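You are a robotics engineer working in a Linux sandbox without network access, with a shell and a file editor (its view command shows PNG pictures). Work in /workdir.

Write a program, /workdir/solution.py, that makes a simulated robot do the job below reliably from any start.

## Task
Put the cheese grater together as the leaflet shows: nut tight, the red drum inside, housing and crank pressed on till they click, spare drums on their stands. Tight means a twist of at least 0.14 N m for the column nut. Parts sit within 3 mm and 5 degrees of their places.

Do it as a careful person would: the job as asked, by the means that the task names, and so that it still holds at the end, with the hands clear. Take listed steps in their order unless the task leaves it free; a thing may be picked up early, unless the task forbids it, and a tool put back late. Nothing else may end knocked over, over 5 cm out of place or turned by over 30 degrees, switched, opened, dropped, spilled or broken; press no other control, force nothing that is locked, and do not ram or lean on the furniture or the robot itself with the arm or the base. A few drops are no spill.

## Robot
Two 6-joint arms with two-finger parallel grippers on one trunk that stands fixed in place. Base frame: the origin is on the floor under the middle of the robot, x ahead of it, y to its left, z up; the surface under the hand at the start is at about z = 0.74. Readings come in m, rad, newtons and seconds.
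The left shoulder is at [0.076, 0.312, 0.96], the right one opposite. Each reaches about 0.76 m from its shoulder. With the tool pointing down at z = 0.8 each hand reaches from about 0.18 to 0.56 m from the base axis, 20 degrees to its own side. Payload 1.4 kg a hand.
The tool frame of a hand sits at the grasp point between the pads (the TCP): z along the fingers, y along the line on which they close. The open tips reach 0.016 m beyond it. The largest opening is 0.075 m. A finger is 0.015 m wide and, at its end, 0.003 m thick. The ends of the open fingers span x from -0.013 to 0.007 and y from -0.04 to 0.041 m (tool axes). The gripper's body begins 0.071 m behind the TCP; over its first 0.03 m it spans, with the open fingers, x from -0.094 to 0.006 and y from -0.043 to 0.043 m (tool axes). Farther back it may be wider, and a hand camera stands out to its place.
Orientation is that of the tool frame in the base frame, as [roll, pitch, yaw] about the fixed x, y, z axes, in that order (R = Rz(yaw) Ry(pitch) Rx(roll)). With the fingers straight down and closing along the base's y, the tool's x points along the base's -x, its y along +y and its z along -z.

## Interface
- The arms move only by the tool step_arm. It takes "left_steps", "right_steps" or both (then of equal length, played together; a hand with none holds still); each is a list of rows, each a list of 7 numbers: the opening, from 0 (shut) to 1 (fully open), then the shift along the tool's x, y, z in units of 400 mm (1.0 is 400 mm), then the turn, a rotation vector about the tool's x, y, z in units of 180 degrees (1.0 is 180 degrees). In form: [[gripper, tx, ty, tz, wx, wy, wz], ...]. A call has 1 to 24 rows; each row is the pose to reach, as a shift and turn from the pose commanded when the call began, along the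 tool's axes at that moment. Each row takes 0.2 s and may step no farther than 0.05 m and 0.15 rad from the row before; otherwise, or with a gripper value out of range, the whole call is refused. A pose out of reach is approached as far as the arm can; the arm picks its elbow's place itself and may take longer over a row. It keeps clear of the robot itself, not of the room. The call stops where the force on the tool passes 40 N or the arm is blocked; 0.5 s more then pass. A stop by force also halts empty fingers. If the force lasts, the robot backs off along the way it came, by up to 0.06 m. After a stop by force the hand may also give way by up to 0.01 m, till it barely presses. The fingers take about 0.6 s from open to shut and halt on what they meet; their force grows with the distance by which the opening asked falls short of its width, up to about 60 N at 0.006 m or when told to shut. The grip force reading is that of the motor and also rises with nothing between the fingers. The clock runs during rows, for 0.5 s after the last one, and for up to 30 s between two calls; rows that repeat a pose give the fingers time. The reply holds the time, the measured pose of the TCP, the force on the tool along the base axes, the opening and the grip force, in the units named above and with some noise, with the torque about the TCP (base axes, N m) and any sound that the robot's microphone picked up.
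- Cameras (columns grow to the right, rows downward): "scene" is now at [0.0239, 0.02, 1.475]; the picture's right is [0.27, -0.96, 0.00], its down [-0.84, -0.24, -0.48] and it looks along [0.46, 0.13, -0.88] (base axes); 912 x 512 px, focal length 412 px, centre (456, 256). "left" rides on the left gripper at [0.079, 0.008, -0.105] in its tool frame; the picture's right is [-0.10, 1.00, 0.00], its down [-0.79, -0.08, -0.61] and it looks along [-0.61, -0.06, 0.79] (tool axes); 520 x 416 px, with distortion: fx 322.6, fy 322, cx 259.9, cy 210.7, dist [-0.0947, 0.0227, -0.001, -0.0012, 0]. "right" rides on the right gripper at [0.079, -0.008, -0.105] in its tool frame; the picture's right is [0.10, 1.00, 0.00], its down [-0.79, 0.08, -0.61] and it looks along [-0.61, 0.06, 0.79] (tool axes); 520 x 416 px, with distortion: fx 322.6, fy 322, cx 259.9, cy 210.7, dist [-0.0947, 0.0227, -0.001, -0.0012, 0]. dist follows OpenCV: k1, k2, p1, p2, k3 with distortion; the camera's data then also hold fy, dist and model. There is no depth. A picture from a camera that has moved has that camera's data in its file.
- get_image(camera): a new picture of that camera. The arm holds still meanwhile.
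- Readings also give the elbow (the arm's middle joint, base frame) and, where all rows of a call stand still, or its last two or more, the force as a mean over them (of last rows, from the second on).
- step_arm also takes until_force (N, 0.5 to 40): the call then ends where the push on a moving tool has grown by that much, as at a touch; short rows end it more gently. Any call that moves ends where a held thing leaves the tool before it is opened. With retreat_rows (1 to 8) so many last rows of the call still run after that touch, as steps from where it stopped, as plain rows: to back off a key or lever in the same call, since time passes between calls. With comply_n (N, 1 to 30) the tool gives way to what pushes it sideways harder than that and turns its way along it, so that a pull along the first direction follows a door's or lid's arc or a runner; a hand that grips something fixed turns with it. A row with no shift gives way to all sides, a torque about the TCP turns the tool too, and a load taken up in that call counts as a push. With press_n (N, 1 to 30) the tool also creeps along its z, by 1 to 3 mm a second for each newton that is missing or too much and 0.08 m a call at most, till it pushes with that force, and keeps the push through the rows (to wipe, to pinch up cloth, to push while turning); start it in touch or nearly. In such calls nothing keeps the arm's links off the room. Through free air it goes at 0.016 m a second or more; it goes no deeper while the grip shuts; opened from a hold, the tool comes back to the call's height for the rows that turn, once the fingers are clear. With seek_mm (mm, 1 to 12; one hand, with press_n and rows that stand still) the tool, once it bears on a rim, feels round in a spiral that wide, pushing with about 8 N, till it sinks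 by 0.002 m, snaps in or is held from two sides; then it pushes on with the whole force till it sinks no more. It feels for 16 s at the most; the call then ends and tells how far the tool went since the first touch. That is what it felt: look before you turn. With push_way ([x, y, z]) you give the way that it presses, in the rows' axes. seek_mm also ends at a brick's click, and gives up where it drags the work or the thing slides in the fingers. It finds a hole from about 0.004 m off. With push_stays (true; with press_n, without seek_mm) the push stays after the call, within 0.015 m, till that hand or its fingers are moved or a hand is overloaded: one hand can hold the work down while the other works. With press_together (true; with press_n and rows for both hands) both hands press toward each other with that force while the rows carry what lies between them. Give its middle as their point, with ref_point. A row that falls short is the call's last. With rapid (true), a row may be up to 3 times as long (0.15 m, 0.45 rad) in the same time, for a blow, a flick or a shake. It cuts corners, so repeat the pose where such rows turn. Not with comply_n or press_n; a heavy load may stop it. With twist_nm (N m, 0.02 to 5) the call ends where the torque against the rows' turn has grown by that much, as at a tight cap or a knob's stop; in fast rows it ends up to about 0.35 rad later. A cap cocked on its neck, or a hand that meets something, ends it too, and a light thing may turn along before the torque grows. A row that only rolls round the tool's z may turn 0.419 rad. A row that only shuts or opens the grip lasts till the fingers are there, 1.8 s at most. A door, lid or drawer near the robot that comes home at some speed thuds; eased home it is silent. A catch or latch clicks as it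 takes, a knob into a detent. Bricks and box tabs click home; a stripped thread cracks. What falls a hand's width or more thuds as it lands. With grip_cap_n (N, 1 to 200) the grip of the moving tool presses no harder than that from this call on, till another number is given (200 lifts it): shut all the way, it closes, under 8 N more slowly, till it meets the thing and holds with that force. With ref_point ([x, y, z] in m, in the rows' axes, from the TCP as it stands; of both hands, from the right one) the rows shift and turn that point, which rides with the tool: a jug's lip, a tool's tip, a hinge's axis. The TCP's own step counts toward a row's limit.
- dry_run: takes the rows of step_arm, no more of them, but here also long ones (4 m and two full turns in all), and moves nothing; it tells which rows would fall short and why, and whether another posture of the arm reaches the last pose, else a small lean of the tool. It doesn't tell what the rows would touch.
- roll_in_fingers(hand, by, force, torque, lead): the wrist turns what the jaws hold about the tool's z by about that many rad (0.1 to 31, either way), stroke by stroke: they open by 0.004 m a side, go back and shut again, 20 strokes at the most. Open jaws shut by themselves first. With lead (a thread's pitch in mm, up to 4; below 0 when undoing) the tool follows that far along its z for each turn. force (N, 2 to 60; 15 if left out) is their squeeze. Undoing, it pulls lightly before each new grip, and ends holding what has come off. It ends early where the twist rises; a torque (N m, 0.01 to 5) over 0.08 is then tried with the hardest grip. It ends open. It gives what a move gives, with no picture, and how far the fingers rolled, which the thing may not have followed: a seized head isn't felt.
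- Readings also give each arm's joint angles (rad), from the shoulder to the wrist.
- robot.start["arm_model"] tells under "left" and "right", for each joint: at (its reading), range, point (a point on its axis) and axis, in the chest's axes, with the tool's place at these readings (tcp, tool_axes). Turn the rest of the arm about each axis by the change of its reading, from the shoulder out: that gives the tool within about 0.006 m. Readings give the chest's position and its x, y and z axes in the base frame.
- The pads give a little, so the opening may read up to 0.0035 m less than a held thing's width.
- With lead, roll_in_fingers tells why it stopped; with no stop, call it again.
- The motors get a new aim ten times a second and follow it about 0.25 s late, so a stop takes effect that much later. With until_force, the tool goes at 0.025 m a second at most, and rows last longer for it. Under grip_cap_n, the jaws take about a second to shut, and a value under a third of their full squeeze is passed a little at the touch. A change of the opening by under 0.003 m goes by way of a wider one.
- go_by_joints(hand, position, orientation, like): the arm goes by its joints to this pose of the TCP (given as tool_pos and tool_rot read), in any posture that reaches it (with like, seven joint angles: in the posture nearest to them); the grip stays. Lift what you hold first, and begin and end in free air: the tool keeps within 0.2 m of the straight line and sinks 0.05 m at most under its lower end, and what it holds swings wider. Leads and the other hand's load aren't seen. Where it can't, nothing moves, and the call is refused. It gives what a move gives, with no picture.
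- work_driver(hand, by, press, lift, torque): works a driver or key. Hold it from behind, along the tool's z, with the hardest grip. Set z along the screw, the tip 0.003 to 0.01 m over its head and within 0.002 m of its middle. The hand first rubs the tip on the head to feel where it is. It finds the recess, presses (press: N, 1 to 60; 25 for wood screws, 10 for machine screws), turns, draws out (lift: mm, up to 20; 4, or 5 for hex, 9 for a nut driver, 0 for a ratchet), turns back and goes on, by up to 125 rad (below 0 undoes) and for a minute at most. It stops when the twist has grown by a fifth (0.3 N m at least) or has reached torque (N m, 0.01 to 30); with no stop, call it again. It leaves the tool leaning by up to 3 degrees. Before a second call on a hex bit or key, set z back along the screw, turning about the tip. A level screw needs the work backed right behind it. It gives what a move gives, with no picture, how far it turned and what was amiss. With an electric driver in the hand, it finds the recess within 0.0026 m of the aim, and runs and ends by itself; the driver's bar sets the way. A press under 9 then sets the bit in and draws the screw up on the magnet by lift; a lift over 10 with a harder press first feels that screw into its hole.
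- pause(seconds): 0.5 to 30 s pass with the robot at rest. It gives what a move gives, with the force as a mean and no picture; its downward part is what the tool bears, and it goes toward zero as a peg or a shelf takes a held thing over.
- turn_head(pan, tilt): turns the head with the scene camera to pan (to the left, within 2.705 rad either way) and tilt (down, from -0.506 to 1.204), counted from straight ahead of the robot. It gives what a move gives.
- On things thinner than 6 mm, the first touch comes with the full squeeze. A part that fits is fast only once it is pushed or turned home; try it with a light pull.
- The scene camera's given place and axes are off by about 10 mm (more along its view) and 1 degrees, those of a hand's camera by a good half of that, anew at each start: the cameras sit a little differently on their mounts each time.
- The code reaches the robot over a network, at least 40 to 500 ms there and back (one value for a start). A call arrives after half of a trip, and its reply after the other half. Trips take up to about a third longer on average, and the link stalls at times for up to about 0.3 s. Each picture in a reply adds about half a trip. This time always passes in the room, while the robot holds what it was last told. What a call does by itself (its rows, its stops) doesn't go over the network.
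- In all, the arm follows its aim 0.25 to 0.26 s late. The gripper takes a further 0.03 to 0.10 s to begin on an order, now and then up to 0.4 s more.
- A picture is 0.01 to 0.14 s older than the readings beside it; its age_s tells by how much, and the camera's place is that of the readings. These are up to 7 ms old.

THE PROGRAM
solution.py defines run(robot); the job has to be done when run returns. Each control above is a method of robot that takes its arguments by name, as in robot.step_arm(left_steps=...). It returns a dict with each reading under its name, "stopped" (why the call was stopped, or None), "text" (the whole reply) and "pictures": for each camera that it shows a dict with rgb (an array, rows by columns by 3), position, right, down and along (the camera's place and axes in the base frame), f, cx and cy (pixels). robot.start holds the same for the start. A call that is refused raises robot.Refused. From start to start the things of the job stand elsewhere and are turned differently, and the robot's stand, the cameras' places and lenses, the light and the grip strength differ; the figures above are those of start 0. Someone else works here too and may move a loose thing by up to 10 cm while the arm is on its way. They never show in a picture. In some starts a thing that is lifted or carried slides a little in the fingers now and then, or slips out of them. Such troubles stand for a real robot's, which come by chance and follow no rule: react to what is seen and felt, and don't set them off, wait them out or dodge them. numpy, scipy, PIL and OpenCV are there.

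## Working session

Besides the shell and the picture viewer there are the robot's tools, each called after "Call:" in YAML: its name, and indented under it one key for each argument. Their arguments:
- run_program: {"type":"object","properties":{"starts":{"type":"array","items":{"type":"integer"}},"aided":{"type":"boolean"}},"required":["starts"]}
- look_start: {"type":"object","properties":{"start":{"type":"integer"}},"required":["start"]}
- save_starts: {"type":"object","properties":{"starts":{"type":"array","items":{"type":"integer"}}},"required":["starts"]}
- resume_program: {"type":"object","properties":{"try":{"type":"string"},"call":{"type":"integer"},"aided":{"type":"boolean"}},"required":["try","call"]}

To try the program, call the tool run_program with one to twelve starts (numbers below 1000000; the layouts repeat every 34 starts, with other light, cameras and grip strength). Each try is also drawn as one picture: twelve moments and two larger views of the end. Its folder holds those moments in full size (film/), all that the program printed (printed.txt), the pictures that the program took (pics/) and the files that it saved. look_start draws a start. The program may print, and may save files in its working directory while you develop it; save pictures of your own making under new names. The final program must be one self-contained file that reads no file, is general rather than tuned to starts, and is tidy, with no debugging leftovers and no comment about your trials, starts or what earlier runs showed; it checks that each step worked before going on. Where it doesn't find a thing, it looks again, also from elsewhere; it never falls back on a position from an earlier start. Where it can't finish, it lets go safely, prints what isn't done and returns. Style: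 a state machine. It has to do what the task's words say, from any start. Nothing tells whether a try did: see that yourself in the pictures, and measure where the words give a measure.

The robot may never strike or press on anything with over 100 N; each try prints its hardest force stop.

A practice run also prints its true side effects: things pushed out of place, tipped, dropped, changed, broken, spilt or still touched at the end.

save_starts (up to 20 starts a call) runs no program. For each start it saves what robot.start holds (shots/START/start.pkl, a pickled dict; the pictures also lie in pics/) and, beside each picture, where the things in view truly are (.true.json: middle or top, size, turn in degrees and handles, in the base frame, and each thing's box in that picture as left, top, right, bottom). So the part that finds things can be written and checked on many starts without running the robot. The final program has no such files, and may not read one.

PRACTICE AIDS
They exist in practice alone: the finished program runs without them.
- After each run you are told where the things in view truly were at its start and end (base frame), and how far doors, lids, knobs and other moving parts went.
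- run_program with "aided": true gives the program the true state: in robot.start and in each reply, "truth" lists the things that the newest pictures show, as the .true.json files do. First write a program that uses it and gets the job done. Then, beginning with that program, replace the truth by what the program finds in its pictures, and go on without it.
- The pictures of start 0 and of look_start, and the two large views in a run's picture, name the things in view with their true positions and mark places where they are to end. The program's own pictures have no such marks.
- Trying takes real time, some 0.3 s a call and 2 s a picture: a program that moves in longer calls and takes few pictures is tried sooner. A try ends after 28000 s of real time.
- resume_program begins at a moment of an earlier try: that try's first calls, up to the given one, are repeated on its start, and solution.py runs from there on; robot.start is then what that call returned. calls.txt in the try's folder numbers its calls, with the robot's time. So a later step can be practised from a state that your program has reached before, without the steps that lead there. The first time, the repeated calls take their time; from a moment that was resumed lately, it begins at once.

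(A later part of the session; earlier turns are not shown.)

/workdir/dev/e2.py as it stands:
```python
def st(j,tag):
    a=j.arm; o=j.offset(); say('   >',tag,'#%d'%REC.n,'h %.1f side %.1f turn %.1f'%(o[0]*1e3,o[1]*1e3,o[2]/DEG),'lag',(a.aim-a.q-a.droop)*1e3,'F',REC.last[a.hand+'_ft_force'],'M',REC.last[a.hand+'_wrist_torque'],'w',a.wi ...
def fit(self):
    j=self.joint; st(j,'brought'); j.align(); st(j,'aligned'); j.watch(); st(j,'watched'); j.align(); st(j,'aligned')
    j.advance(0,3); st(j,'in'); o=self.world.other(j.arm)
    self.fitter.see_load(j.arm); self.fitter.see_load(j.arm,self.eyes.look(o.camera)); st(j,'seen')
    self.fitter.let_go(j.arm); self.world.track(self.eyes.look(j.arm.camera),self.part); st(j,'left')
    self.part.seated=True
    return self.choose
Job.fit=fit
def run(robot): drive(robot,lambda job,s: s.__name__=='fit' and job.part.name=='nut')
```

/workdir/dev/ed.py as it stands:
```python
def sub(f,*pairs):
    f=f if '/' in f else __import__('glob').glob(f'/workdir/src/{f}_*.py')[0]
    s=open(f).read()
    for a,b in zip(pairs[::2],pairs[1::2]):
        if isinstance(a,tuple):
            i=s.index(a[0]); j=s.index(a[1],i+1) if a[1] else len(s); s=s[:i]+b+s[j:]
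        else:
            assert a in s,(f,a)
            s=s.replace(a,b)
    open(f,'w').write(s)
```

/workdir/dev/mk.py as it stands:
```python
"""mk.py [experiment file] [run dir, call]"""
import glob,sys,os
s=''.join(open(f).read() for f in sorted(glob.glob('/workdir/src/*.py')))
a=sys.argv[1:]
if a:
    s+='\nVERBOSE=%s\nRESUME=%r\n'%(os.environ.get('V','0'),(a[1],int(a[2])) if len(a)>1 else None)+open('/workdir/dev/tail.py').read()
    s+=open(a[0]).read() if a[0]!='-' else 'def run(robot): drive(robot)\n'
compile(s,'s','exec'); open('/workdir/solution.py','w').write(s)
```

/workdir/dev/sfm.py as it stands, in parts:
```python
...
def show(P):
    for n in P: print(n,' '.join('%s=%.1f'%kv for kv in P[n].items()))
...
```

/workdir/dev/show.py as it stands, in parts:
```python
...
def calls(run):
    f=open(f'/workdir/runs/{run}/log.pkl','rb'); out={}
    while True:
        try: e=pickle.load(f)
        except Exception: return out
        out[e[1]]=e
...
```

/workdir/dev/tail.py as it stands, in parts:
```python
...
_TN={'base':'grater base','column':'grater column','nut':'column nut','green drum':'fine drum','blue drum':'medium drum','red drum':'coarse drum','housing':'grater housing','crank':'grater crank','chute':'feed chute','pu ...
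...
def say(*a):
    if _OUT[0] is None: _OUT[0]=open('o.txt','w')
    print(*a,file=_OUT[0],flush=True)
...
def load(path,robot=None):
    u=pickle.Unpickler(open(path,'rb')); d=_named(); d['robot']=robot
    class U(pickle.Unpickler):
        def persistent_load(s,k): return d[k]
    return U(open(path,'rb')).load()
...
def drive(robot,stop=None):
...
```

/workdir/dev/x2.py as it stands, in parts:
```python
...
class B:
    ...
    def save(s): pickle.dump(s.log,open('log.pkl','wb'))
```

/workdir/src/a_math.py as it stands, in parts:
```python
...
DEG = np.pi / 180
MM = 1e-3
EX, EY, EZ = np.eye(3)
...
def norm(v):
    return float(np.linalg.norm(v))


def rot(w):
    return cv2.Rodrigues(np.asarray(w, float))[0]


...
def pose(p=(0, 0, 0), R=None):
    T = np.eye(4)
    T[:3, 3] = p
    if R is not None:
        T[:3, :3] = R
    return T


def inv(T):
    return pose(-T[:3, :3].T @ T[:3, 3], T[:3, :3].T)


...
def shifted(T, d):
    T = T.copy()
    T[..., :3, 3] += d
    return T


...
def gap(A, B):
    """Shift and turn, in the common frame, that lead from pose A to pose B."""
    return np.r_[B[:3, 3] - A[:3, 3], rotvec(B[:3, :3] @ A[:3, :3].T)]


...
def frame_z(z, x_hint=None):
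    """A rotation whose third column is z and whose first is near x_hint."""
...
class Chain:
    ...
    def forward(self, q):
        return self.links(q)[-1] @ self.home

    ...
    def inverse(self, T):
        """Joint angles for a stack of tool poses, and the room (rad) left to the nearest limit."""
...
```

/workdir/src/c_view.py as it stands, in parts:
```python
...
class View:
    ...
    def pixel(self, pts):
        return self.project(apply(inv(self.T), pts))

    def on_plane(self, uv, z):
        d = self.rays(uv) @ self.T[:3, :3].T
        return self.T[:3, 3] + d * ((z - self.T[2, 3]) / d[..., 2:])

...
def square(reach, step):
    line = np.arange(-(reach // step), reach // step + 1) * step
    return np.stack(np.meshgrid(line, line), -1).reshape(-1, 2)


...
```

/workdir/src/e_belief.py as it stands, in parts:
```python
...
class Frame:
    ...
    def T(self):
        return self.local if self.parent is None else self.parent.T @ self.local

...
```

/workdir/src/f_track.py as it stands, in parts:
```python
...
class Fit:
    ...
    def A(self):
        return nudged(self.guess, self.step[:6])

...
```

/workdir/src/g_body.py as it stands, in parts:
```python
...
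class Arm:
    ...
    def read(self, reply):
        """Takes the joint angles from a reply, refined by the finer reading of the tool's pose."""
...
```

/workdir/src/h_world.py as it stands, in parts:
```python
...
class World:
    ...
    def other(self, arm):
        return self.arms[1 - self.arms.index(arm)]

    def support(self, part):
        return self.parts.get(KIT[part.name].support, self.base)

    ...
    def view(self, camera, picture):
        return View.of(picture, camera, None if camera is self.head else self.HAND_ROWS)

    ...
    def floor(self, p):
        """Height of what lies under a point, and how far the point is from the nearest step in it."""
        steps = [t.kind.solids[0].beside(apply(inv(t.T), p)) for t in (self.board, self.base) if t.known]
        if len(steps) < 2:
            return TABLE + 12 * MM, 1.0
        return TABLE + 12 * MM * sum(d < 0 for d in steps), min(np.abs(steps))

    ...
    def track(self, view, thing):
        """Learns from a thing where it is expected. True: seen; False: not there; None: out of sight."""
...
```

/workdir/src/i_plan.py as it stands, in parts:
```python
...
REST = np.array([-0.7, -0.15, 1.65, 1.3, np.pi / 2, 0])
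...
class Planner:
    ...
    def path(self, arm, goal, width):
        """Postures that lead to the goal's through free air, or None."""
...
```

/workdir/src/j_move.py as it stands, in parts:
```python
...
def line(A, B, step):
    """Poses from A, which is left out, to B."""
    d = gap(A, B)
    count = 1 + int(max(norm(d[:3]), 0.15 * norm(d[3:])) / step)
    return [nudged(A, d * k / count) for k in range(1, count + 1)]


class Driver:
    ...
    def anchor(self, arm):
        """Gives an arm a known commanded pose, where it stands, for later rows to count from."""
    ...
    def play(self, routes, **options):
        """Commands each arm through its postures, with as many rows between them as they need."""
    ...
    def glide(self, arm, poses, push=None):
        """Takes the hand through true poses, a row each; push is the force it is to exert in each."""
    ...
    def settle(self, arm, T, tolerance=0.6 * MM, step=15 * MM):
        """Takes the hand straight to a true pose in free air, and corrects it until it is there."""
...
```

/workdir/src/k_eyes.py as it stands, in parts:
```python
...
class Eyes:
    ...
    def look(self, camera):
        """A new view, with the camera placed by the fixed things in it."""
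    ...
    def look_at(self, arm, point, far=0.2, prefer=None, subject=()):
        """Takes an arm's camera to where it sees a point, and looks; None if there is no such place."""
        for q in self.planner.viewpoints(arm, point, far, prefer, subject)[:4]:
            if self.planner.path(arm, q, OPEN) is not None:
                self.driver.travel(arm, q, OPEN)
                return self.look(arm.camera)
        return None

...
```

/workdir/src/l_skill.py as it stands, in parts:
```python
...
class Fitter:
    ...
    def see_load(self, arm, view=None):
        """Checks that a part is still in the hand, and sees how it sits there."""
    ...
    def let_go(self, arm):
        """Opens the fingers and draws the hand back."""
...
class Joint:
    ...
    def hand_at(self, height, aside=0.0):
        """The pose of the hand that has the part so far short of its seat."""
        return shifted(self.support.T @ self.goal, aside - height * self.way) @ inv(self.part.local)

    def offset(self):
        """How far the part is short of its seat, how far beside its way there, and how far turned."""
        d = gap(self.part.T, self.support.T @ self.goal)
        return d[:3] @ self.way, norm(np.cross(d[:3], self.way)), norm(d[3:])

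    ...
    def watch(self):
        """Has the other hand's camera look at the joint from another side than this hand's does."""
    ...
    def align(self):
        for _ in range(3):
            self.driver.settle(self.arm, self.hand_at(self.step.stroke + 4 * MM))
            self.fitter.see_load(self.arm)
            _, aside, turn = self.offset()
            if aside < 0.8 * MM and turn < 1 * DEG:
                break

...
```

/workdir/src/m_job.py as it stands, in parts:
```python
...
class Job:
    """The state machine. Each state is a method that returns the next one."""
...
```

View /workdir/v/a.png

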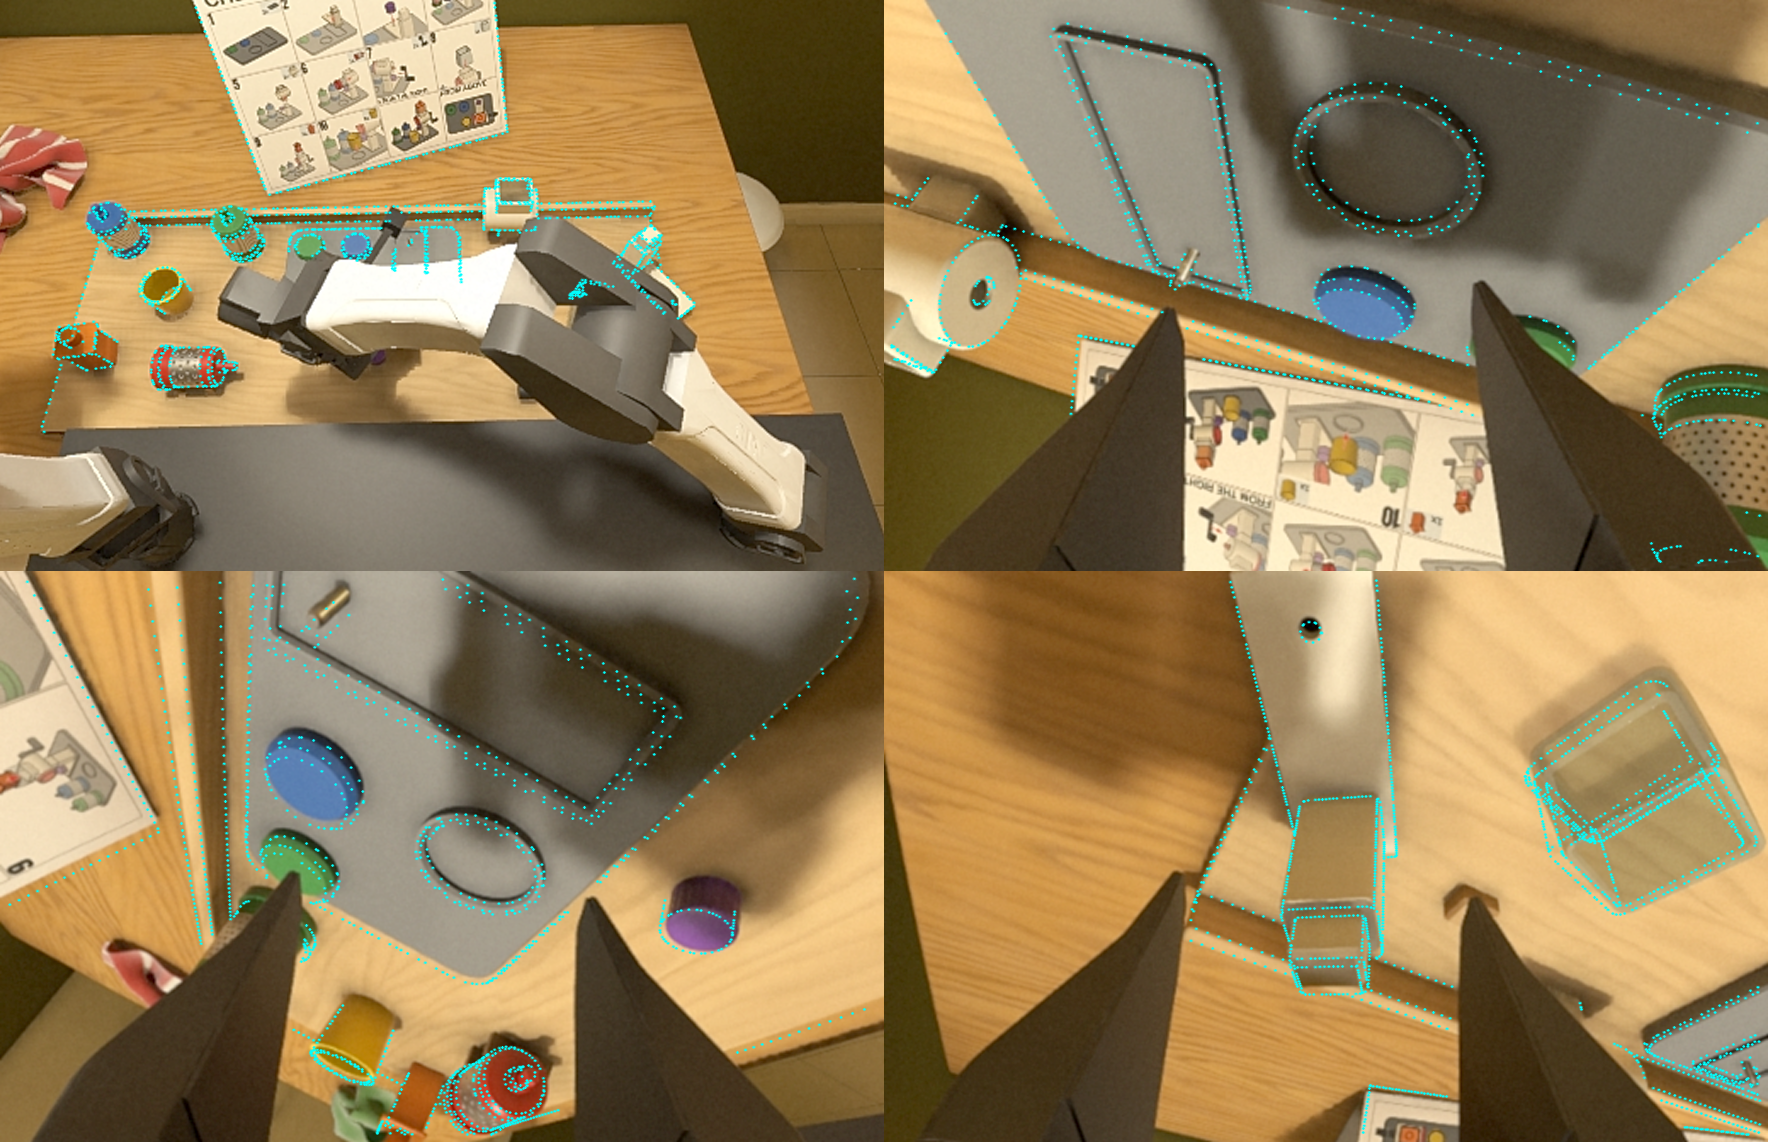

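```bash
cd /workdir; cat > /tmp/e.py <<'E'
import sys; sys.path.insert(0,'dev')
from ed import sub
sub('h',("        screens, back, found, strongest =","            floor = self.floor(view.on_plane(peak"),'''        peaks, weakest = [] if near is None else [view.pixel(near)], max(0.04, 0.25 * patches.max())
        while len(peaks) < 5 and patches.max() > weakest and (near is None or reach):
            peaks.append(np.array(cv2.minMaxLoc(patches)[3]))
            cv2.circle(patches, peaks[-1].tolist(), int(0.9 * radius), 0, -1)
        screens, back, found = self.screens(view.camera, thing), inv(view.T), []
        shifts = square(int(0.75 * radius) + 2, 2)
        for peak in peaks:
''',
"        for _, T in found[:8]:\n","        for T in [T for _, T in found[:8]] + [thing.T] * thing.known:\n",
"""                best = max(best, (score, view.T @ fit.A), key=lambda pair: pair[0])
""","""                usual = (view.T @ fit.A)[2, :3] @ thing.kind.rests[0][2] > 0.9
                best = max(best, (score + 0.04 * usual, view.T @ fit.A), key=lambda pair: pair[0])
""")
sub('m',"part.middle, 0.02)","part.middle)","view = self.eyes.look_at(arm, part.middle, 0.2,","view = self.eyes.look_at(arm, part.middle, 0.14 + 1.6 * part.kind.mesh.radius,")
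sub('i',"0.25 * np.linalg.norm(q - arm.q, axis=1) + (prefer","0.5 * np.linalg.norm(q - (arm.q + REST) / 2, axis=1) + (prefer")
E
python3 /tmp/e.py; V=1 python3 dev/mk.py dev/e2.py 010_start4 25
```

```text
(no output)
```

Call:
resume_program:
  try: "010_start4"
  call: 25
  aided: true

```text
start 4: the program ran to its end; ended at 112 s after 42 calls; force stops 0; side effects: none; picture: runs/011_start4/film.png
truly, at the start (base frame, m): grater column middle [0.381, -0.299, 0.795], turned 125.0 degrees; coarse drum middle [0.257, 0.332, 0.784], turned 0.0 degrees; fine drum middle [0.46, 0.311, 0.802], turned 91.0 degrees; medium drum middle [0.47, 0.49, 0.802], turned 142.0 degrees; feed chute middle [0.333, -0.196, 0.779], turned 164.0 degrees; food pusher middle [0.286, 0.485, 0.793], turned -80.0 degrees; catch cup middle [0.37, 0.398, 0.778], turned 26.0 degrees; column nut middle [0.278, 0.103, 0.761], turned -50.0 degrees; grater housing middle [0.483, -0.091, 0.801], turned 88.0 degrees; grater crank middle [0.249, -0.116, 0.763], turned 0.0 degrees; grater board middle [0.347, 0.112, 0.759], turned -90.0 degrees; grater base middle [0.402, 0.112, 0.768], turned -90.0 degrees; green napkin middle [0.3, 0.783, 0.76], its own corners [[0.321, 0.768, 0.74], [0.283, 0.662, 0.741], [0.346, 0.743, 0.751], [0.282, 0.927, 0.741]], 18% lying open; red striped towel middle [0.555, 0.732, 0.759], its own corners [[0.53, 0.819, 0.753], [0.464, 0.699, 0.741], [0.542, 0.623, 0.742], [0.729, 0.771, 0.742]], 31% lying open
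truly, at the end (base frame, m): grater column middle [0.403, 0.055, 0.82], turned -90.0 degrees; coarse drum middle [0.257, 0.332, 0.784], turned 0.0 degrees; fine drum middle [0.46, 0.311, 0.802], turned 91.0 degrees; medium drum middle [0.47, 0.49, 0.802], turned 142.0 degrees; feed chute middle [0.333, -0.196, 0.779], turned 164.0 degrees; food pusher middle [0.286, 0.485, 0.793], turned -80.0 degrees; catch cup middle [0.37, 0.398, 0.778], turned 26.0 degrees; column nut middle [0.278, 0.103, 0.761], turned -50.0 degrees; grater housing middle [0.483, -0.091, 0.801], turned 88.0 degrees; grater crank middle [0.249, -0.116, 0.763], turned 0.0 degrees; grater board middle [0.347, 0.112, 0.759], turned -90.0 degrees; grater base middle [0.402, 0.112, 0.768], turned -90.0 degrees; grater leaflet middle [0.717, 0.121, 0.873], turned -73.0 degrees
Traceback (most recent call last):
  File "solution.py", line 1963, in drive
    state=job.step(state) if hasattr(job,'step') else state()
                                                      ~~~~~^^
  File "solution.py", line 1875, in pick
    self.fitter.rest(self.world.other(self.transfer.arm))
                                      ^^^^^^^^^^^^^^^^^
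AttributeError: 'NoneType' object has no attribute 'arm'
```

```bash
cd /workdir; cat $(ls -d runs/*|tail -1)/o.txt | tail -n +12
```

```text
== #26 t=59 real=1 cpu=3 inspect column
  #28 pic right
     base True q0.75 n269 s2 d[ 0.1  0.8  0.1 -0.2  0.1  0.1] 
     board True q0.91 n239 s2 d[ 0.1 -0.1 -0.4  0.   0.1  0.2] 
     column True q0.76 n409 s0 d[ 0.   0.1 -0.  -0.   0.  -0. ] err [-0.7  2.1 -1.4] tilt 0.6/0
     find column True 1.17 err [-0.7  2.1 -1.4] tilt 0.6/0
== #28 t=64 real=10 cpu=5 plan column
== #28 t=64 real=10 cpu=6 pick column
  #30 pic right
     column True q0.82 n505 s0 d[-0.2  0.6 -0.4  0.3  0.1 -0.5] err [-0.6  1.8 -1. ] tilt 0.1/0
  settle 1 [-1.1  0.2  0.2] [-0.1  0.6  0.1] droop [-0.6  0.  -5.5  6.  -1.3 -0.1]
  settle 1 [ 0.9 -0.3 -0.6] [ 0.  -0.4 -0.1] droop [-0.6 -1.3 -0.9 -3.6 -1.3 -0.1]
  #34 pic right
     column True q0.83 n475 s1 d[-0.4  1.3  0.4  0.2 -0.3 -0.1] err [-1.  1. -0.] tilt 0.3/0
== #34 t=74 real=30 cpu=6 carry column
  #37 pic right
     base True q0.76 n299 s3 d[ 1.   0.8  0.8 -0.2  0.1  0. ] err [-6.8  2.3 -0. ] tilt 0.0/0
     board True q0.94 n176 s3 d[ 0.  -0.3  1.6 -0.1 -0.1 -0.1] 
     column True q0.85 n473 s1 d[-0.1 -0.2  0.3  0.3 -0.1  0.1] err [-5.9  2.4 -1.5] tilt 0.5/1
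== #37 t=82 real=48 cpu=7 fit column
   > brought #37 h 30.9 side 4.1 turn 0.7 lag [ 4.  12.  -8.   3.7 -0.2 -1. ] F [4.2, 4.3, -0.4] M [-0.04, 0.03, 0.03] w 0.0295
  settle 4 [-0.2  2.2  1. ] [ 0.3 -0.2 -0.1] droop [ 1.3 -5.1 -6.2 -1.3 -3.6  1.7]
  #42 pic right
     base True q0.77 n287 s13 d[-1.8 -1.3 -1.1 -0.1 -0.3  0.1] err [-6.9  2.4 -0. ] tilt 0.0/0
     board True q0.93 n182 s3 d[-0.1  0.1  1.7 -0.3 -0.2 -0.1] 
     column True q0.84 n474 s0 d[-0.  -0.2  0.2  0.1 -0.   0. ] err [-5.3  2.6 -1.5] tilt 0.5/0
  settle 4 [-1.3 -0.7  0.7] [-0.3  0.2 -0.3] droop [  2.3  -8.3 -12.8   5.4  -0.1   3.8]
  #47 pic right
     base True q0.78 n291 s3 d[-0.6 -0.5 -0.3 -0.1 -0.1  0. ] err [-7.   2.4 -0. ] tilt 0.0/0
     board True q0.92 n183 s2 d[-0.1 -0.   1.4 -0.2 -0.2 -0.1] 
     column True q0.84 n473 s0 d[-0.  -0.1  0.1  0.  -0.   0. ] err [-5.4  2.7 -1.8] tilt 0.3/1
  settle 4 [-0.1 -1.3  1.9] [-0.3  0.1 -0.3] droop [ 1.2 -8.4 -5.2  3.4 -0.7  0.7]
  #52 pic right
     base True q0.77 n289 s1 d[ 0.6  0.   0.3 -0.1  0.1  0. ] err [-7.2  2.2 -0. ] tilt 0.0/0
     board True q0.89 n181 s3 d[ 0.1 -0.1  1.2 -0.1 -0.2 -0.1] 
     column True q0.84 n473 s0 d[-0.  -0.1  0.1  0.1 -0.   0. ] err [-5.9  2.7 -1.9] tilt 0.3/1
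   > aligned #52 h 22.5 side 1.8 turn 0.4 lag [-4.5 -2.7  8.  -5.  -5.  -5.5] F [0.1, -0.4, -0.6] M [-0.05, 0.01, 0.02] w 0.0295
   > watched #52 h 22.5 side 1.8 turn 0.4 lag [-4.5 -2.7  8.  -5.  -5.  -5.5] F [0.1, -0.4, -0.6] M [-0.05, 0.01, 0.02] w 0.0295
  settle 4 [ 0.7 -1.4  1.6] [-0.3  0.1 -0.1] droop [ -1.3  -6.9 -11.5   6.6   4.8   1. ]
  #57 pic right
     base True q0.79 n284 s5 d[ 0.5  1.2  0.3 -0.2 -0.  -0. ] err [-7.4  2.1 -0. ] tilt 0.0/0
     board True q0.88 n180 s1 d[-0.1 -0.1  0.9 -0.1 -0.2 -0.1] 
     column True q0.85 n474 s0 d[ 0.  -0.1  0.1  0.   0.   0. ] err [-6.9  2.9 -1.1] tilt 0.2/1
   > aligned #57 h 22.3 side 0.8 turn 0.2 lag [  4.5 -12.    8.   -5.   -5.   -3.3] F [4.3, 3.4, -0.4] M [0.0, -0.01, 0.0] w 0.0295
   > in #58 h 17.3 side 1.7 turn 0.7 lag [ -0.7  41.7  31.  -38.7  -8.8  -4.8] F [0.1, 1.1, 6.9] M [0.01, -0.43, -0.03] w 0.0295
  #59 pic right
     base True q0.67 n289 s12 d[-1.  -0.6  1.4  0.3 -0.1  0.2] err [-7.4  2.2 -0. ] tilt 0.0/0
     board True q0.89 n176 s4 d[ 0.3 -0.2  1.4 -0.1 -0.2 -0. ] 
     column True q0.84 n474 s0 d[ 0.1 -0.1 -0.  -0.   0.1  0. ] err [-5.9  1.7 -1.7] tilt 0.7/1
  #60 pic left
     board True q0.92 n126 s4 d[ 1.3 -4.3 -0.9  0.   0.2  0.4] 
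   > seen #60 h 17.7 side 1.4 turn 0.7 lag [ -0.7  41.7  31.  -38.7  -8.8  -4.8] F [0.1, 1.1, 6.9] M [0.01, -0.43, -0.03] w 0.0295
  settle 1 [-1.9  0.  -4.1] [-0.2  0.2  0.1] droop [ 1.8 -6.5  4.4 -5.5  4.8  1.7]
  #63 pic right
     base True q0.73 n344 s5 d[-1.2 -0.6 -1.4 -0.  -0.2  0. ] err [-7.5  1.9 -0. ] tilt 0.0/0
     board True q0.94 n163 s3 d[-0.3  0.2  0.4 -0.1 -0.1  0. ] 
     column True q0.49 n507 s15 d[ 1.2  0.1 -5.2 -0.7  0.9 -2.8] err [-2.6  0.7  6.8] tilt 2.2/11
   > left #63 h 20.2 side 2.6 turn 3.2 lag [ -4.5 -12.   -8.    5.   -2.3  -5.5] F [-1.5, 0.0, -1.9] M [0.06, -0.03, -0.02] w 0.0515
== #63 t=103 real=102 cpu=8 choose column
== #63 t=103 real=102 cpu=8 locate nut
  #64 pic scene
     base True q0.78 n361 s1 d[-0.   0.2 -0.5  0.1  0.   0. ] err [-7.8  2.  -0. ] tilt 0.0/0
     board True q0.95 n120 s1 d[-0.1  0.  -0.1 -0.1  0.1 -0. ] 
     column True q0.59 n51 s4 d[-0.5  0.5  0.1  0.   0.  -0. ] err [-3.   1.6  6.4] tilt 2.2/11
     nut True q0.94 n17 s2 d[ 0.   0.   0.2 -0.   0.1 -0.1] err [-5.9  0.3 -2.2] tilt 0.0/0
     green drum True q0.67 n122 s0 d[ 0.1  0.1 -0.5 -0.  -0.5 -1. ] err [-15.    0.3   4.6] tilt 4.9/0
     blue drum True q0.64 n106 s3 d[ 1.4  0.2 -2.9  0.1  0.1  0.9] err [-18.8  -2.1   7.5] tilt 6.7/0
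     red drum True q0.68 n130 s0 d[-0.1 -0.1 -0.1  0.   0.1  0.1] err [-8.5  3.9 -5. ] tilt 91.5/90
     crank True q0.86 n53 s0 d[-0.1 -0.3  0.3 -0.2  0.3  0.2] err [-2.3 -1.4 -1.2] tilt 90.5/90
     pusher True q0.76 n83 s1 d[ 0.1  0.1  0.2 -0.1 -0.  -0.3] err [-12.3   3.2  -0.5] tilt 1.1/0
     cup True q0.78 n57 s7 d[-0.5  0.   0.9 -0.1  0.2  0.3] err [-10.9   5.7  -4.3] tilt 1.0/0
== #64 t=103 real=103 cpu=8 inspect nut
  #67 pic left
     base True q0.67 n383 s8 d[-2.3 -1.2 -0.3  0.1 -0.5 -0. ] err [-8.3  2.7 -0. ] tilt 0.0/0
     column False q0.33 n171 s21 d[ 2.8 -1.5  1.7  0.2  0.6  0. ] err [-3.5  1.8  6.4] tilt 2.2/11
     nut True q0.90 n62 s0 d[-0.1 -0.1  0.5 -0.  -0.6  0.5] err [-7.  -0.5 -3.9] tilt 0.9/0
     find nut True 1.31 err [-7.  -0.5 -3.9] tilt 0.9/0
== #67 t=112 real=114 cpu=9 plan nut
== #67 t=112 real=118 cpu=13 pick nut
Traceback (most recent call last):
  File "solution.py", line 1963, in drive
    state=job.step(state) if hasattr(job,'step') else state()
                                                      ~~~~~^^
  File "solution.py", line 1875, in pick
    self.fitter.rest(self.world.other(self.transfer.arm))
                                      ^^^^^^^^^^^^^^^^^
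AttributeError: 'NoneType' object has no attribute 'arm'
```

```bash
cd /workdir; cat > /tmp/a.py <<'E'
exec(open('dev/show.py').read())
run='011_start4'; L=calls(run); job,_=load(f'runs/{run}/s034.pkl'); a=job.world.arms[1]; T=a.chain.forward(a.aim); q0=None
for n in range(35,59):
    e=L[n]
    if e[0]!='step_arm': continue
    r=np.array(e[2]['right_steps'][-1]); T=T@pose(r[1:4]*.4,rot(r[4:]*np.pi)); aim=a.chain.inverse(T)[0][0]; qp=a.q; a.read(e[3])
    print(n,len(e[2]['right_steps']),'pull',*['%6.1f'%x for x in (aim-qp)*1e3],' moved',*['%6.1f'%x for x in (a.q-qp)*1e3],' lag',*['%6.1f'%x for x in (aim-a.q)*1e3])
print(a.q)
E
python3 /tmp/a.py;  python3 dev/show.py 011 30 34 57 59
```

```text
35 24 pull  821.4  424.9 -752.5  280.1 -278.9 -1686.0  moved  817.9  421.3 -750.5  292.5 -274.2 -1685.4  lag    3.5    3.6   -2.0  -12.5   -4.7   -0.6
36 1 pull    3.9   22.7  -11.6  -23.4   -4.7   -0.2  moved    1.0   21.0  -12.2  -23.5   -1.4    0.8  lag    2.8    1.7    0.6    0.2   -3.3   -1.0
38 1 pull   -1.8  -29.2   55.5  -33.7  -15.3  -13.2  moved   -3.2  -12.1   66.0  -39.1   -8.2   -5.1  lag    1.4  -17.1  -10.5    5.4   -7.1   -8.1
39 1 pull    6.2   12.0  -53.7   29.5    4.5  -10.6  moved    1.0    4.2  -39.4   25.9    3.1   -7.7  lag    5.2    7.8  -14.2    3.6    1.4   -2.9
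40 1 pull    7.0    8.7   14.0  -18.2   -9.9   13.3  moved    4.2   -0.3   12.3  -17.2   -1.4   11.7  lag    2.8    9.0    1.8   -1.0   -8.5    1.6
41 1 pull   -8.7   10.1   -5.8   14.4   -1.8  -15.9  moved   -5.6    3.3    0.5   10.6    0.4  -12.2  lag   -3.1    6.8   -6.3    3.7   -2.2   -3.7
43 1 pull   -1.1  -20.4    4.2  -14.2    2.5   12.6  moved    0.5   -3.7    1.0   -5.5    0.9    6.4  lag   -1.6  -16.7    3.2   -8.6    1.6    6.2
44 1 pull   -3.8    4.9    4.5  -10.9   -2.4   -6.1  moved   -1.0    5.1    0.1   -4.6   -2.5   -3.2  lag   -2.8   -0.2    4.4   -6.3    0.0   -2.9
45 1 pull    4.7  -25.9    5.7    6.1    4.0    9.9  moved    2.6   -5.5    9.1    2.6    0.4    6.8  lag    2.1  -20.4   -3.4    3.5    3.6    3.1
46 1 pull   -5.2    4.4  -27.3   -3.2    5.6  -13.0  moved   -3.1    1.7   -6.5   -7.2    0.8  -11.4  lag   -2.1    2.7  -20.8    4.0    4.9   -1.6
48 1 pull    4.3  -21.3  -18.8   16.4    6.5   15.5  moved    2.3   -1.4  -12.5   17.4    3.0   10.7  lag    2.1  -19.9   -6.3   -1.0    3.5    4.8
49 1 pull   -4.0    1.2   19.3  -22.4   -8.1  -11.0  moved   -1.6    1.4   14.5  -21.0   -4.7   -7.0  lag   -2.4   -0.2    4.8   -1.4   -3.4   -4.1
50 1 pull    1.5  -21.4  -13.8   18.3    9.4    9.0  moved    2.4   -0.9   -7.8   22.1    8.5    6.9  lag   -1.0  -20.5   -6.0   -3.8    0.9    2.1
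51 1 pull   -4.7  -11.1   15.3  -26.1  -15.2  -13.8  moved   -1.5    0.0   12.5  -24.5   -9.5   -9.1  lag   -3.2  -11.2    2.8   -1.6   -5.7   -4.7
53 1 pull   -1.2  -22.1  -16.9   18.5    6.0    9.9  moved   -0.4   -1.6   -3.7   15.6    4.3    5.3  lag   -0.8  -20.4  -13.2    2.9    1.7    4.6
54 1 pull    2.7   -7.9   -5.2  -12.8  -11.0   -8.1  moved    0.5    0.0    1.1   -8.1  -10.6   -3.9  lag    2.2   -7.9   -6.3   -4.7   -0.4   -4.1
55 1 pull   -1.1   -8.3  -14.3    7.8   17.6    9.1  moved   -2.0    0.9   -4.1    9.2    9.2    2.6  lag    0.8   -9.3  -10.2   -1.4    8.4    6.6
56 1 pull    7.5  -21.5    8.8  -18.2   -2.7   -1.9  moved    4.3   -2.4   12.2  -19.9   -2.5    0.3  lag    3.3  -19.0   -3.4    1.7   -0.2   -2.2
58 8 pull   -2.0   34.3   42.5  -61.8    3.8    0.2  moved   -0.1   -0.4   22.9  -29.8    7.8    4.0  lag   -1.9   34.7   19.6  -32.0   -4.0   -3.8
[ 0.9  0.9  1.1  1.   1.4 -0.7]
```

View /workdir/v/a.png

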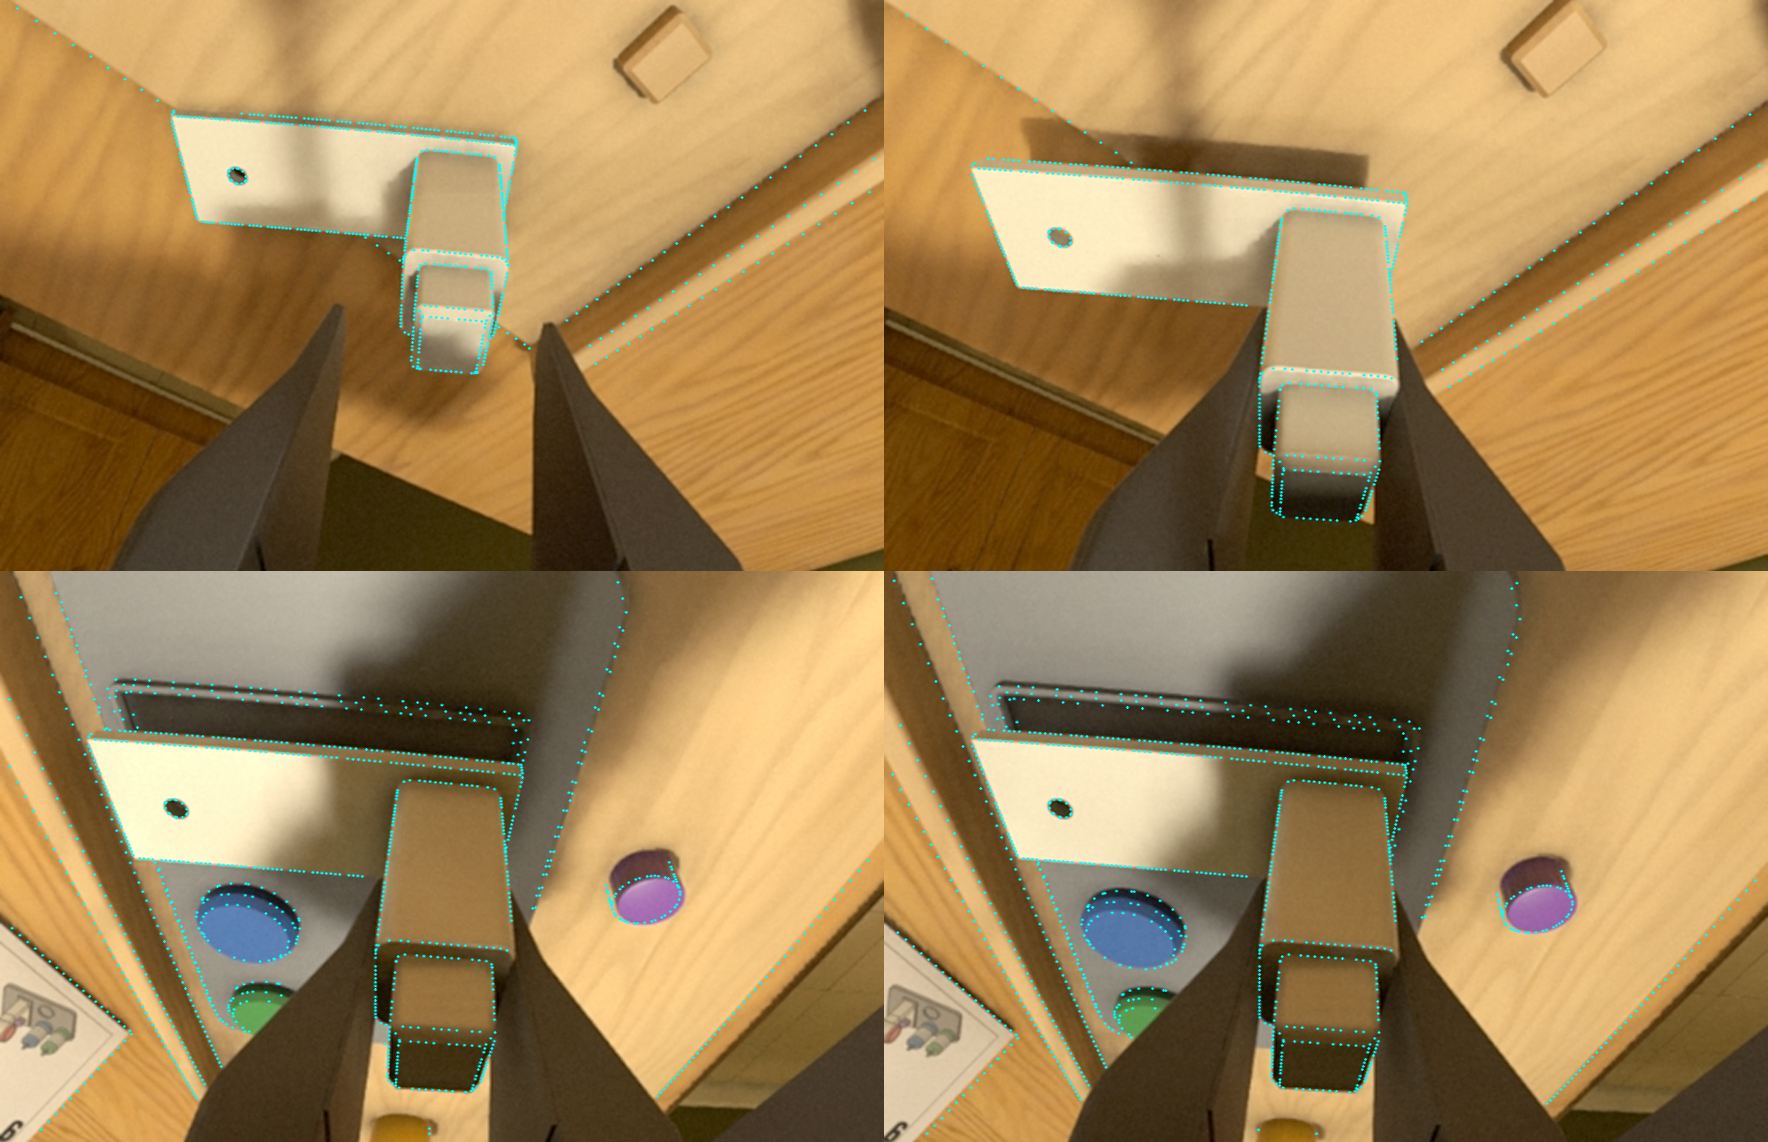

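```bash
cd /workdir; sed -n '24,28p;$p' runs/011_start4/calls.txt; cat > dev/e3.py <<'E'
def fit(self):
    d=self.driver; A=self.world.arms; a=A[1]; d.settle(a,shifted(a.tool.T,.03*EZ),.01); d.anchor(A[0])
    c={a:a.aim.copy() for a in A}; S=np.array([1.5,3,2,2,2,2])*1e-3; out=[]
    def go(k,n=1):
        d.play({a:list(np.linspace(a.aim,c[a]+S*k,n+1)[1:]) for a in A}); out.append([np.r_[a.aim-c[a],a.q-c[a]] for a in A])
    for k in [*range(0,9),*range(8,-9,-1),*range(-8,1)]: go(k)
    for k in (8,-8,8,-8,6,-6): go(k,5)
    for k in (8,-8,8,-8): go(k,1)
    np.save('h.npy',out)
Job.fit=fit
def run(robot): drive(robot)
E
V=1 python3 dev/mk.py dev/e3.py 011_start4 37
```

```text
24 59.1 s step_arm
25 59.2 s get_image
26 59.4 s get_image
27 64.2 s step_arm
28 64.3 s get_image
67 112.1 s get_image
```

Call:
resume_program:
  try: "011_start4"
  call: 37
  aided: true

```text
start 4: the program ran to its end; ended at 129 s after 47 calls; force stops 0; side effects: gr column is still touched; picture: runs/012_start4/film.png
truly, at the start (base frame, m): grater column middle [0.381, -0.299, 0.795], turned 125.0 degrees; coarse drum middle [0.257, 0.332, 0.784], turned 0.0 degrees; fine drum middle [0.46, 0.311, 0.802], turned 91.0 degrees; medium drum middle [0.47, 0.49, 0.802], turned 142.0 degrees; feed chute middle [0.333, -0.196, 0.779], turned 164.0 degrees; food pusher middle [0.286, 0.485, 0.793], turned -80.0 degrees; catch cup middle [0.37, 0.398, 0.778], turned 26.0 degrees; column nut middle [0.278, 0.103, 0.761], turned -50.0 degrees; grater housing middle [0.483, -0.091, 0.801], turned 88.0 degrees; grater crank middle [0.249, -0.116, 0.763], turned 0.0 degrees; grater board middle [0.347, 0.112, 0.759], turned -90.0 degrees; grater base middle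 [0.402, 0.112, 0.768], turned -90.0 degrees; green napkin middle [0.3, 0.783, 0.76], its own corners [[0.321, 0.768, 0.74], [0.283, 0.662, 0.741], [0.346, 0.743, 0.751], [0.282, 0.927, 0.741]], 18% lying open; red striped towel middle [0.555, 0.732, 0.759], its own corners [[0.53, 0.819, 0.753], [0.464, 0.699, 0.741], [0.542, 0.623, 0.742], [0.729, 0.771, 0.742]], 31% lying open
truly, at the end (base frame, m): grater column middle [0.413, 0.066, 0.877], turned -90.0 degrees; coarse drum middle [0.257, 0.332, 0.784], turned 0.0 degrees; fine drum middle [0.46, 0.311, 0.802], turned 91.0 degrees; medium drum middle [0.47, 0.49, 0.802], turned 142.0 degrees; feed chute middle [0.333, -0.196, 0.779], turned 164.0 degrees; food pusher middle [0.286, 0.485, 0.793], turned -80.0 degrees; catch cup middle [0.37, 0.398, 0.778], turned 26.0 degrees; column nut middle [0.278, 0.103, 0.761], turned -50.0 degrees; grater housing middle [0.483, -0.091, 0.801], turned 88.0 degrees; grater crank middle [0.249, -0.116, 0.763], turned 0.0 degrees; grater base middle [0.402, 0.112, 0.768], turned -90.0 degrees; grater board middle [0.347, 0.112, 0.759], turned -90.0 degrees; grater leaflet middle [0.717, 0.121, 0.873], turned -73.0 degrees; green napkin middle [0.3, 0.783, 0.76], its own corners [[0.321, 0.768, 0.74], [0.283, 0.662, 0.741], [0.346, 0.743, 0.751], [0.282, 0.927, 0.741]], 18% lying open
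```

```bash
cd /workdir; R=$(ls -d runs/*|tail -1); cat $R/o.txt; python3 -c "
import numpy as np,cv2
h=np.load('$R/h.npy')*1e3; im=np.full((520,1560,3),255,np.uint8)
for a in range(2):
  for j in range(6):
    o=np.array([130+260*j,130+260*a]); P=(o+np.c_[h[:,a,j],-h[:,a,6+j]]*5).astype(np.int32)
    for g in range(-100,101,50): cv2.line(im,tuple(o+[g,-120]),tuple(o+[g,120]),(225,)*3); cv2.line(im,tuple(o+[-120,g]),tuple(o+[120,g]),(225,)*3)
    cv2.polylines(im,[P[:35]],False,(0,0,0),1,cv2.LINE_AA)
    for p in P[35:41]: cv2.circle(im,tuple(p),3,(0,0,255),-1)
    for p in P[41:]: cv2.circle(im,tuple(p),3,(255,0,0),-1)
cv2.imwrite('v/a.png',im)"
```

```text
== #37 t=82 real=0 cpu=2 fit column
  settle 1 [-0.2  2.2  1.8] [ 0.3 -0.4  0.2] droop [ -1.3 -13.7   7.7  -7.8  -3.1  -0.1]
```

View /workdir/v/a.png

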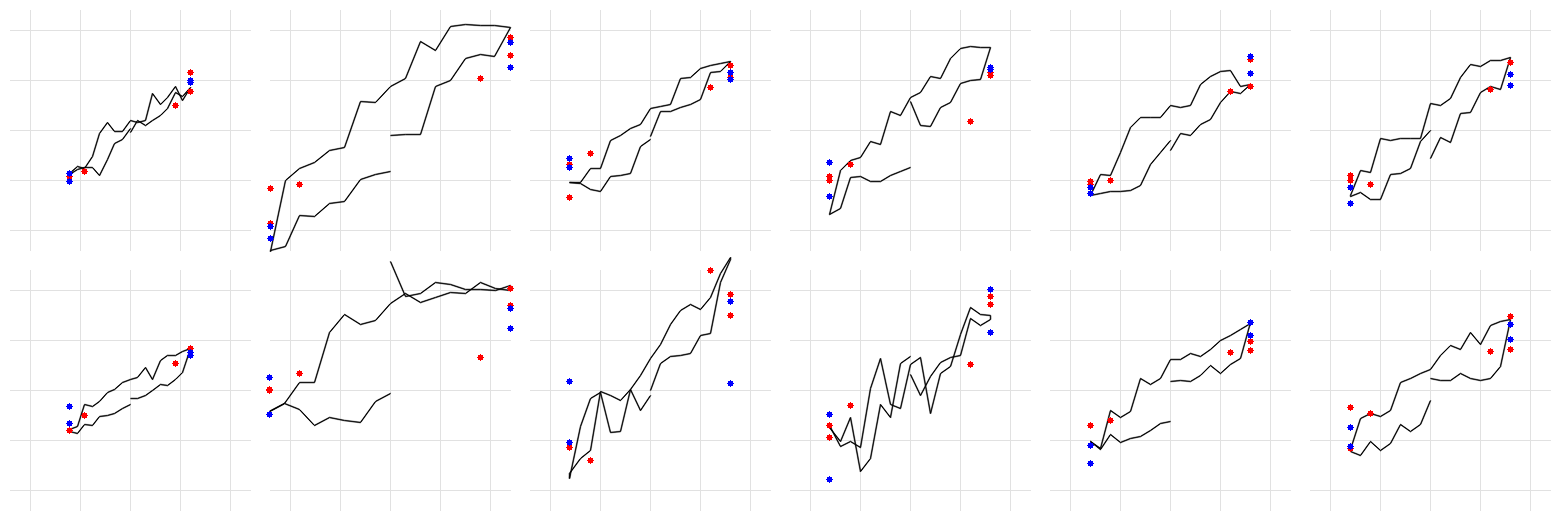

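```bash
cd /workdir; cat > /tmp/e.py <<'E'
import sys; sys.path.insert(0,'dev')
from ed import sub
sub('j',"np.array([4.5, 12, 8, 5, 5, 5.5]) * 1e-3","np.array([3, 10, 5, 3.5, 4, 4]) * 1e-3",
"        arm.droop = np.clip(np.where(moved, lag - self.FRICTION * arm.lead, stuck), -0.03, 0.03)\n",
"        arm.droop = np.clip(0.6 * arm.droop + 0.4 * np.where(moved, lag - self.FRICTION * arm.lead, stuck), -0.03, 0.03)\n",
"np.clip((target - q) / 0.0006, -1, 1)","np.clip(arm.lead + (target - q) / 0.002, -1, 1)",
"tolerance=0.6 * MM","tolerance=1.5 * MM",
"""        for _ in range(4):
            before, miss""","""        for _ in range(3):
            before, miss""")
sub('i',"[:150]","[:500]")
sub('l',"point, 0.17,","point, 0.2,","self.driver.settle(arm, T, 1.2 * MM)","self.driver.settle(arm, T, 2 * MM)",
("    def align(self):",None),'''    def align(self):
        self.driver.settle(self.arm, self.hand_at(self.step.stroke + 5 * MM), step=4 * MM)
        self.fitter.see_load(self.arm)

    def advance(self, height, force=0.0, step=4 * MM):
        start = self.offset()[0]
        heights = np.r_[np.linspace(start, height, 2 + int(abs(height - start) / step)), height, height]
        push = np.r_[np.zeros(len(heights) - 2), 0.5, 1][:, None] * force * self.way
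        self.driver.glide(self.arm, [self.hand_at(h) for h in heights], push)

    def circle(self, height, radius, rows=18):
        """Rubs the part round in a spiral, so that it can drop in."""
        across = frame_z(self.way)[:, :2]
        self.driver.glide(self.arm, [self.hand_at(height, radius * (k + 3) / (rows + 2) * across @ [np.cos(k), np.sin(k)])
                                     for k in range(rows)])
''')
E
python3 /tmp/e.py; cat > dev/st.py <<'E'
def st(j,tag):
    a=j.arm; o=j.offset(); d=gap(j.support.T@j.goal,j.part.T); say('   >',tag,'#%d'%REC.n,'h %.1f'%(o[0]*1e3),d[:3]*1e3,d[3:]/DEG,'F',REC.last[a.hand+'_ft_force'],'M',REC.last[a.hand+'_wrist_torque'],'w',a.width)
def tru(*ns):
    for n in ns:
        e=REC.truth.get(_TN[n])
        if e: say('   truth',n,e['centre'],e['yaw'],e['tilt'])
E
cat dev/st.py >> dev/tail.py; cat > dev/e3.py <<'E'
def fit(self):
    j=self.joint; o=self.world.other(j.arm); j.align(); st(j,'aligned'); j.watch(); st(j,'watched'); tru('column')
    G=j.goal.copy()
    for off in ((0,0),(0,0),(1.5,0),(0,-1.5),(-2.5,0),(0,3)):
        j.goal=shifted(G,np.r_[off,0]*MM); j.advance(26*MM); j.advance(8*MM,step=2*MM); st(j,'straight %s'%(off,))
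        for r in (2,4,6):
            if j.offset()[0]<13*MM: break
            j.advance(22*MM); j.circle(16*MM,r*MM); j.advance(8*MM); st(j,'   circle %d'%r)
    j.goal=G; j.advance(0,3); st(j,'in'); j.circle(-3*MM,2*MM,8); j.advance(0,2); st(j,'in')
    self.fitter.see_load(j.arm); self.fitter.see_load(j.arm,self.eyes.look(o.camera)); st(j,'seen'); tru('column')
    self.fitter.let_go(j.arm); self.world.track(self.eyes.look(j.arm.camera),self.part); st(j,'left')
    self.part.seated=True
    return self.choose
Job.fit=fit
def run(robot): drive(robot,lambda job,s: s.__name__=='fit' and job.part.name=='nut')
E
V=0 python3 dev/mk.py dev/e3.py 011_start4 37
```

```text
(no output)
```

Call:
resume_program:
  try: "011_start4"
  call: 37
  aided: true

```text
start 4: the program ran to its end; ended at 293 s after 92 calls; force stops 0; side effects: gr nut is still touched; picture: runs/013_start4/film.png
truly, at the start (base frame, m): grater column middle [0.381, -0.299, 0.795], turned 125.0 degrees; coarse drum middle [0.257, 0.332, 0.784], turned 0.0 degrees; fine drum middle [0.46, 0.311, 0.802], turned 91.0 degrees; medium drum middle [0.47, 0.49, 0.802], turned 142.0 degrees; feed chute middle [0.333, -0.196, 0.779], turned 164.0 degrees; food pusher middle [0.286, 0.485, 0.793], turned -80.0 degrees; catch cup middle [0.37, 0.398, 0.778], turned 26.0 degrees; column nut middle [0.278, 0.103, 0.761], turned -50.0 degrees; grater housing middle [0.483, -0.091, 0.801], turned 88.0 degrees; grater crank middle [0.249, -0.116, 0.763], turned 0.0 degrees; grater board middle [0.347, 0.112, 0.759], turned -90.0 degrees; grater base middle [0.402, 0.112, 0.768], turned -90.0 degrees; green napkin middle [0.3, 0.783, 0.76], its own corners [[0.321, 0.768, 0.74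], [0.283, 0.662, 0.741], [0.346, 0.743, 0.751], [0.282, 0.927, 0.741]], 18% lying open; red striped towel middle [0.555, 0.732, 0.759], its own corners [[0.53, 0.819, 0.753], [0.464, 0.699, 0.741], [0.542, 0.623, 0.742], [0.729, 0.771, 0.742]], 31% lying open
truly, at the end (base frame, m): grater column middle [0.408, 0.057, 0.809], turned -90.0 degrees; coarse drum middle [0.257, 0.332, 0.784], turned 0.0 degrees; medium drum middle [0.47, 0.49, 0.802], turned 142.0 degrees; feed chute middle [0.333, -0.196, 0.779], turned 164.0 degrees; food pusher middle [0.286, 0.485, 0.793], turned -80.0 degrees; catch cup middle [0.37, 0.398, 0.778], turned 26.0 degrees; column nut middle [0.45, 0.059, 0.806], turned 43.0 degrees; grater housing middle [0.483, -0.091, 0.801], turned 88.0 degrees; grater crank middle [0.25, -0.116, 0.763], turned 0.0 degrees; grater base middle [0.403, 0.112, 0.768], turned -90.0 degrees; grater board middle [0.347, 0.112, 0.759], turned -90.0 degrees; grater leaflet middle [0.717, 0.121, 0.873], turned -73.0 degrees
```

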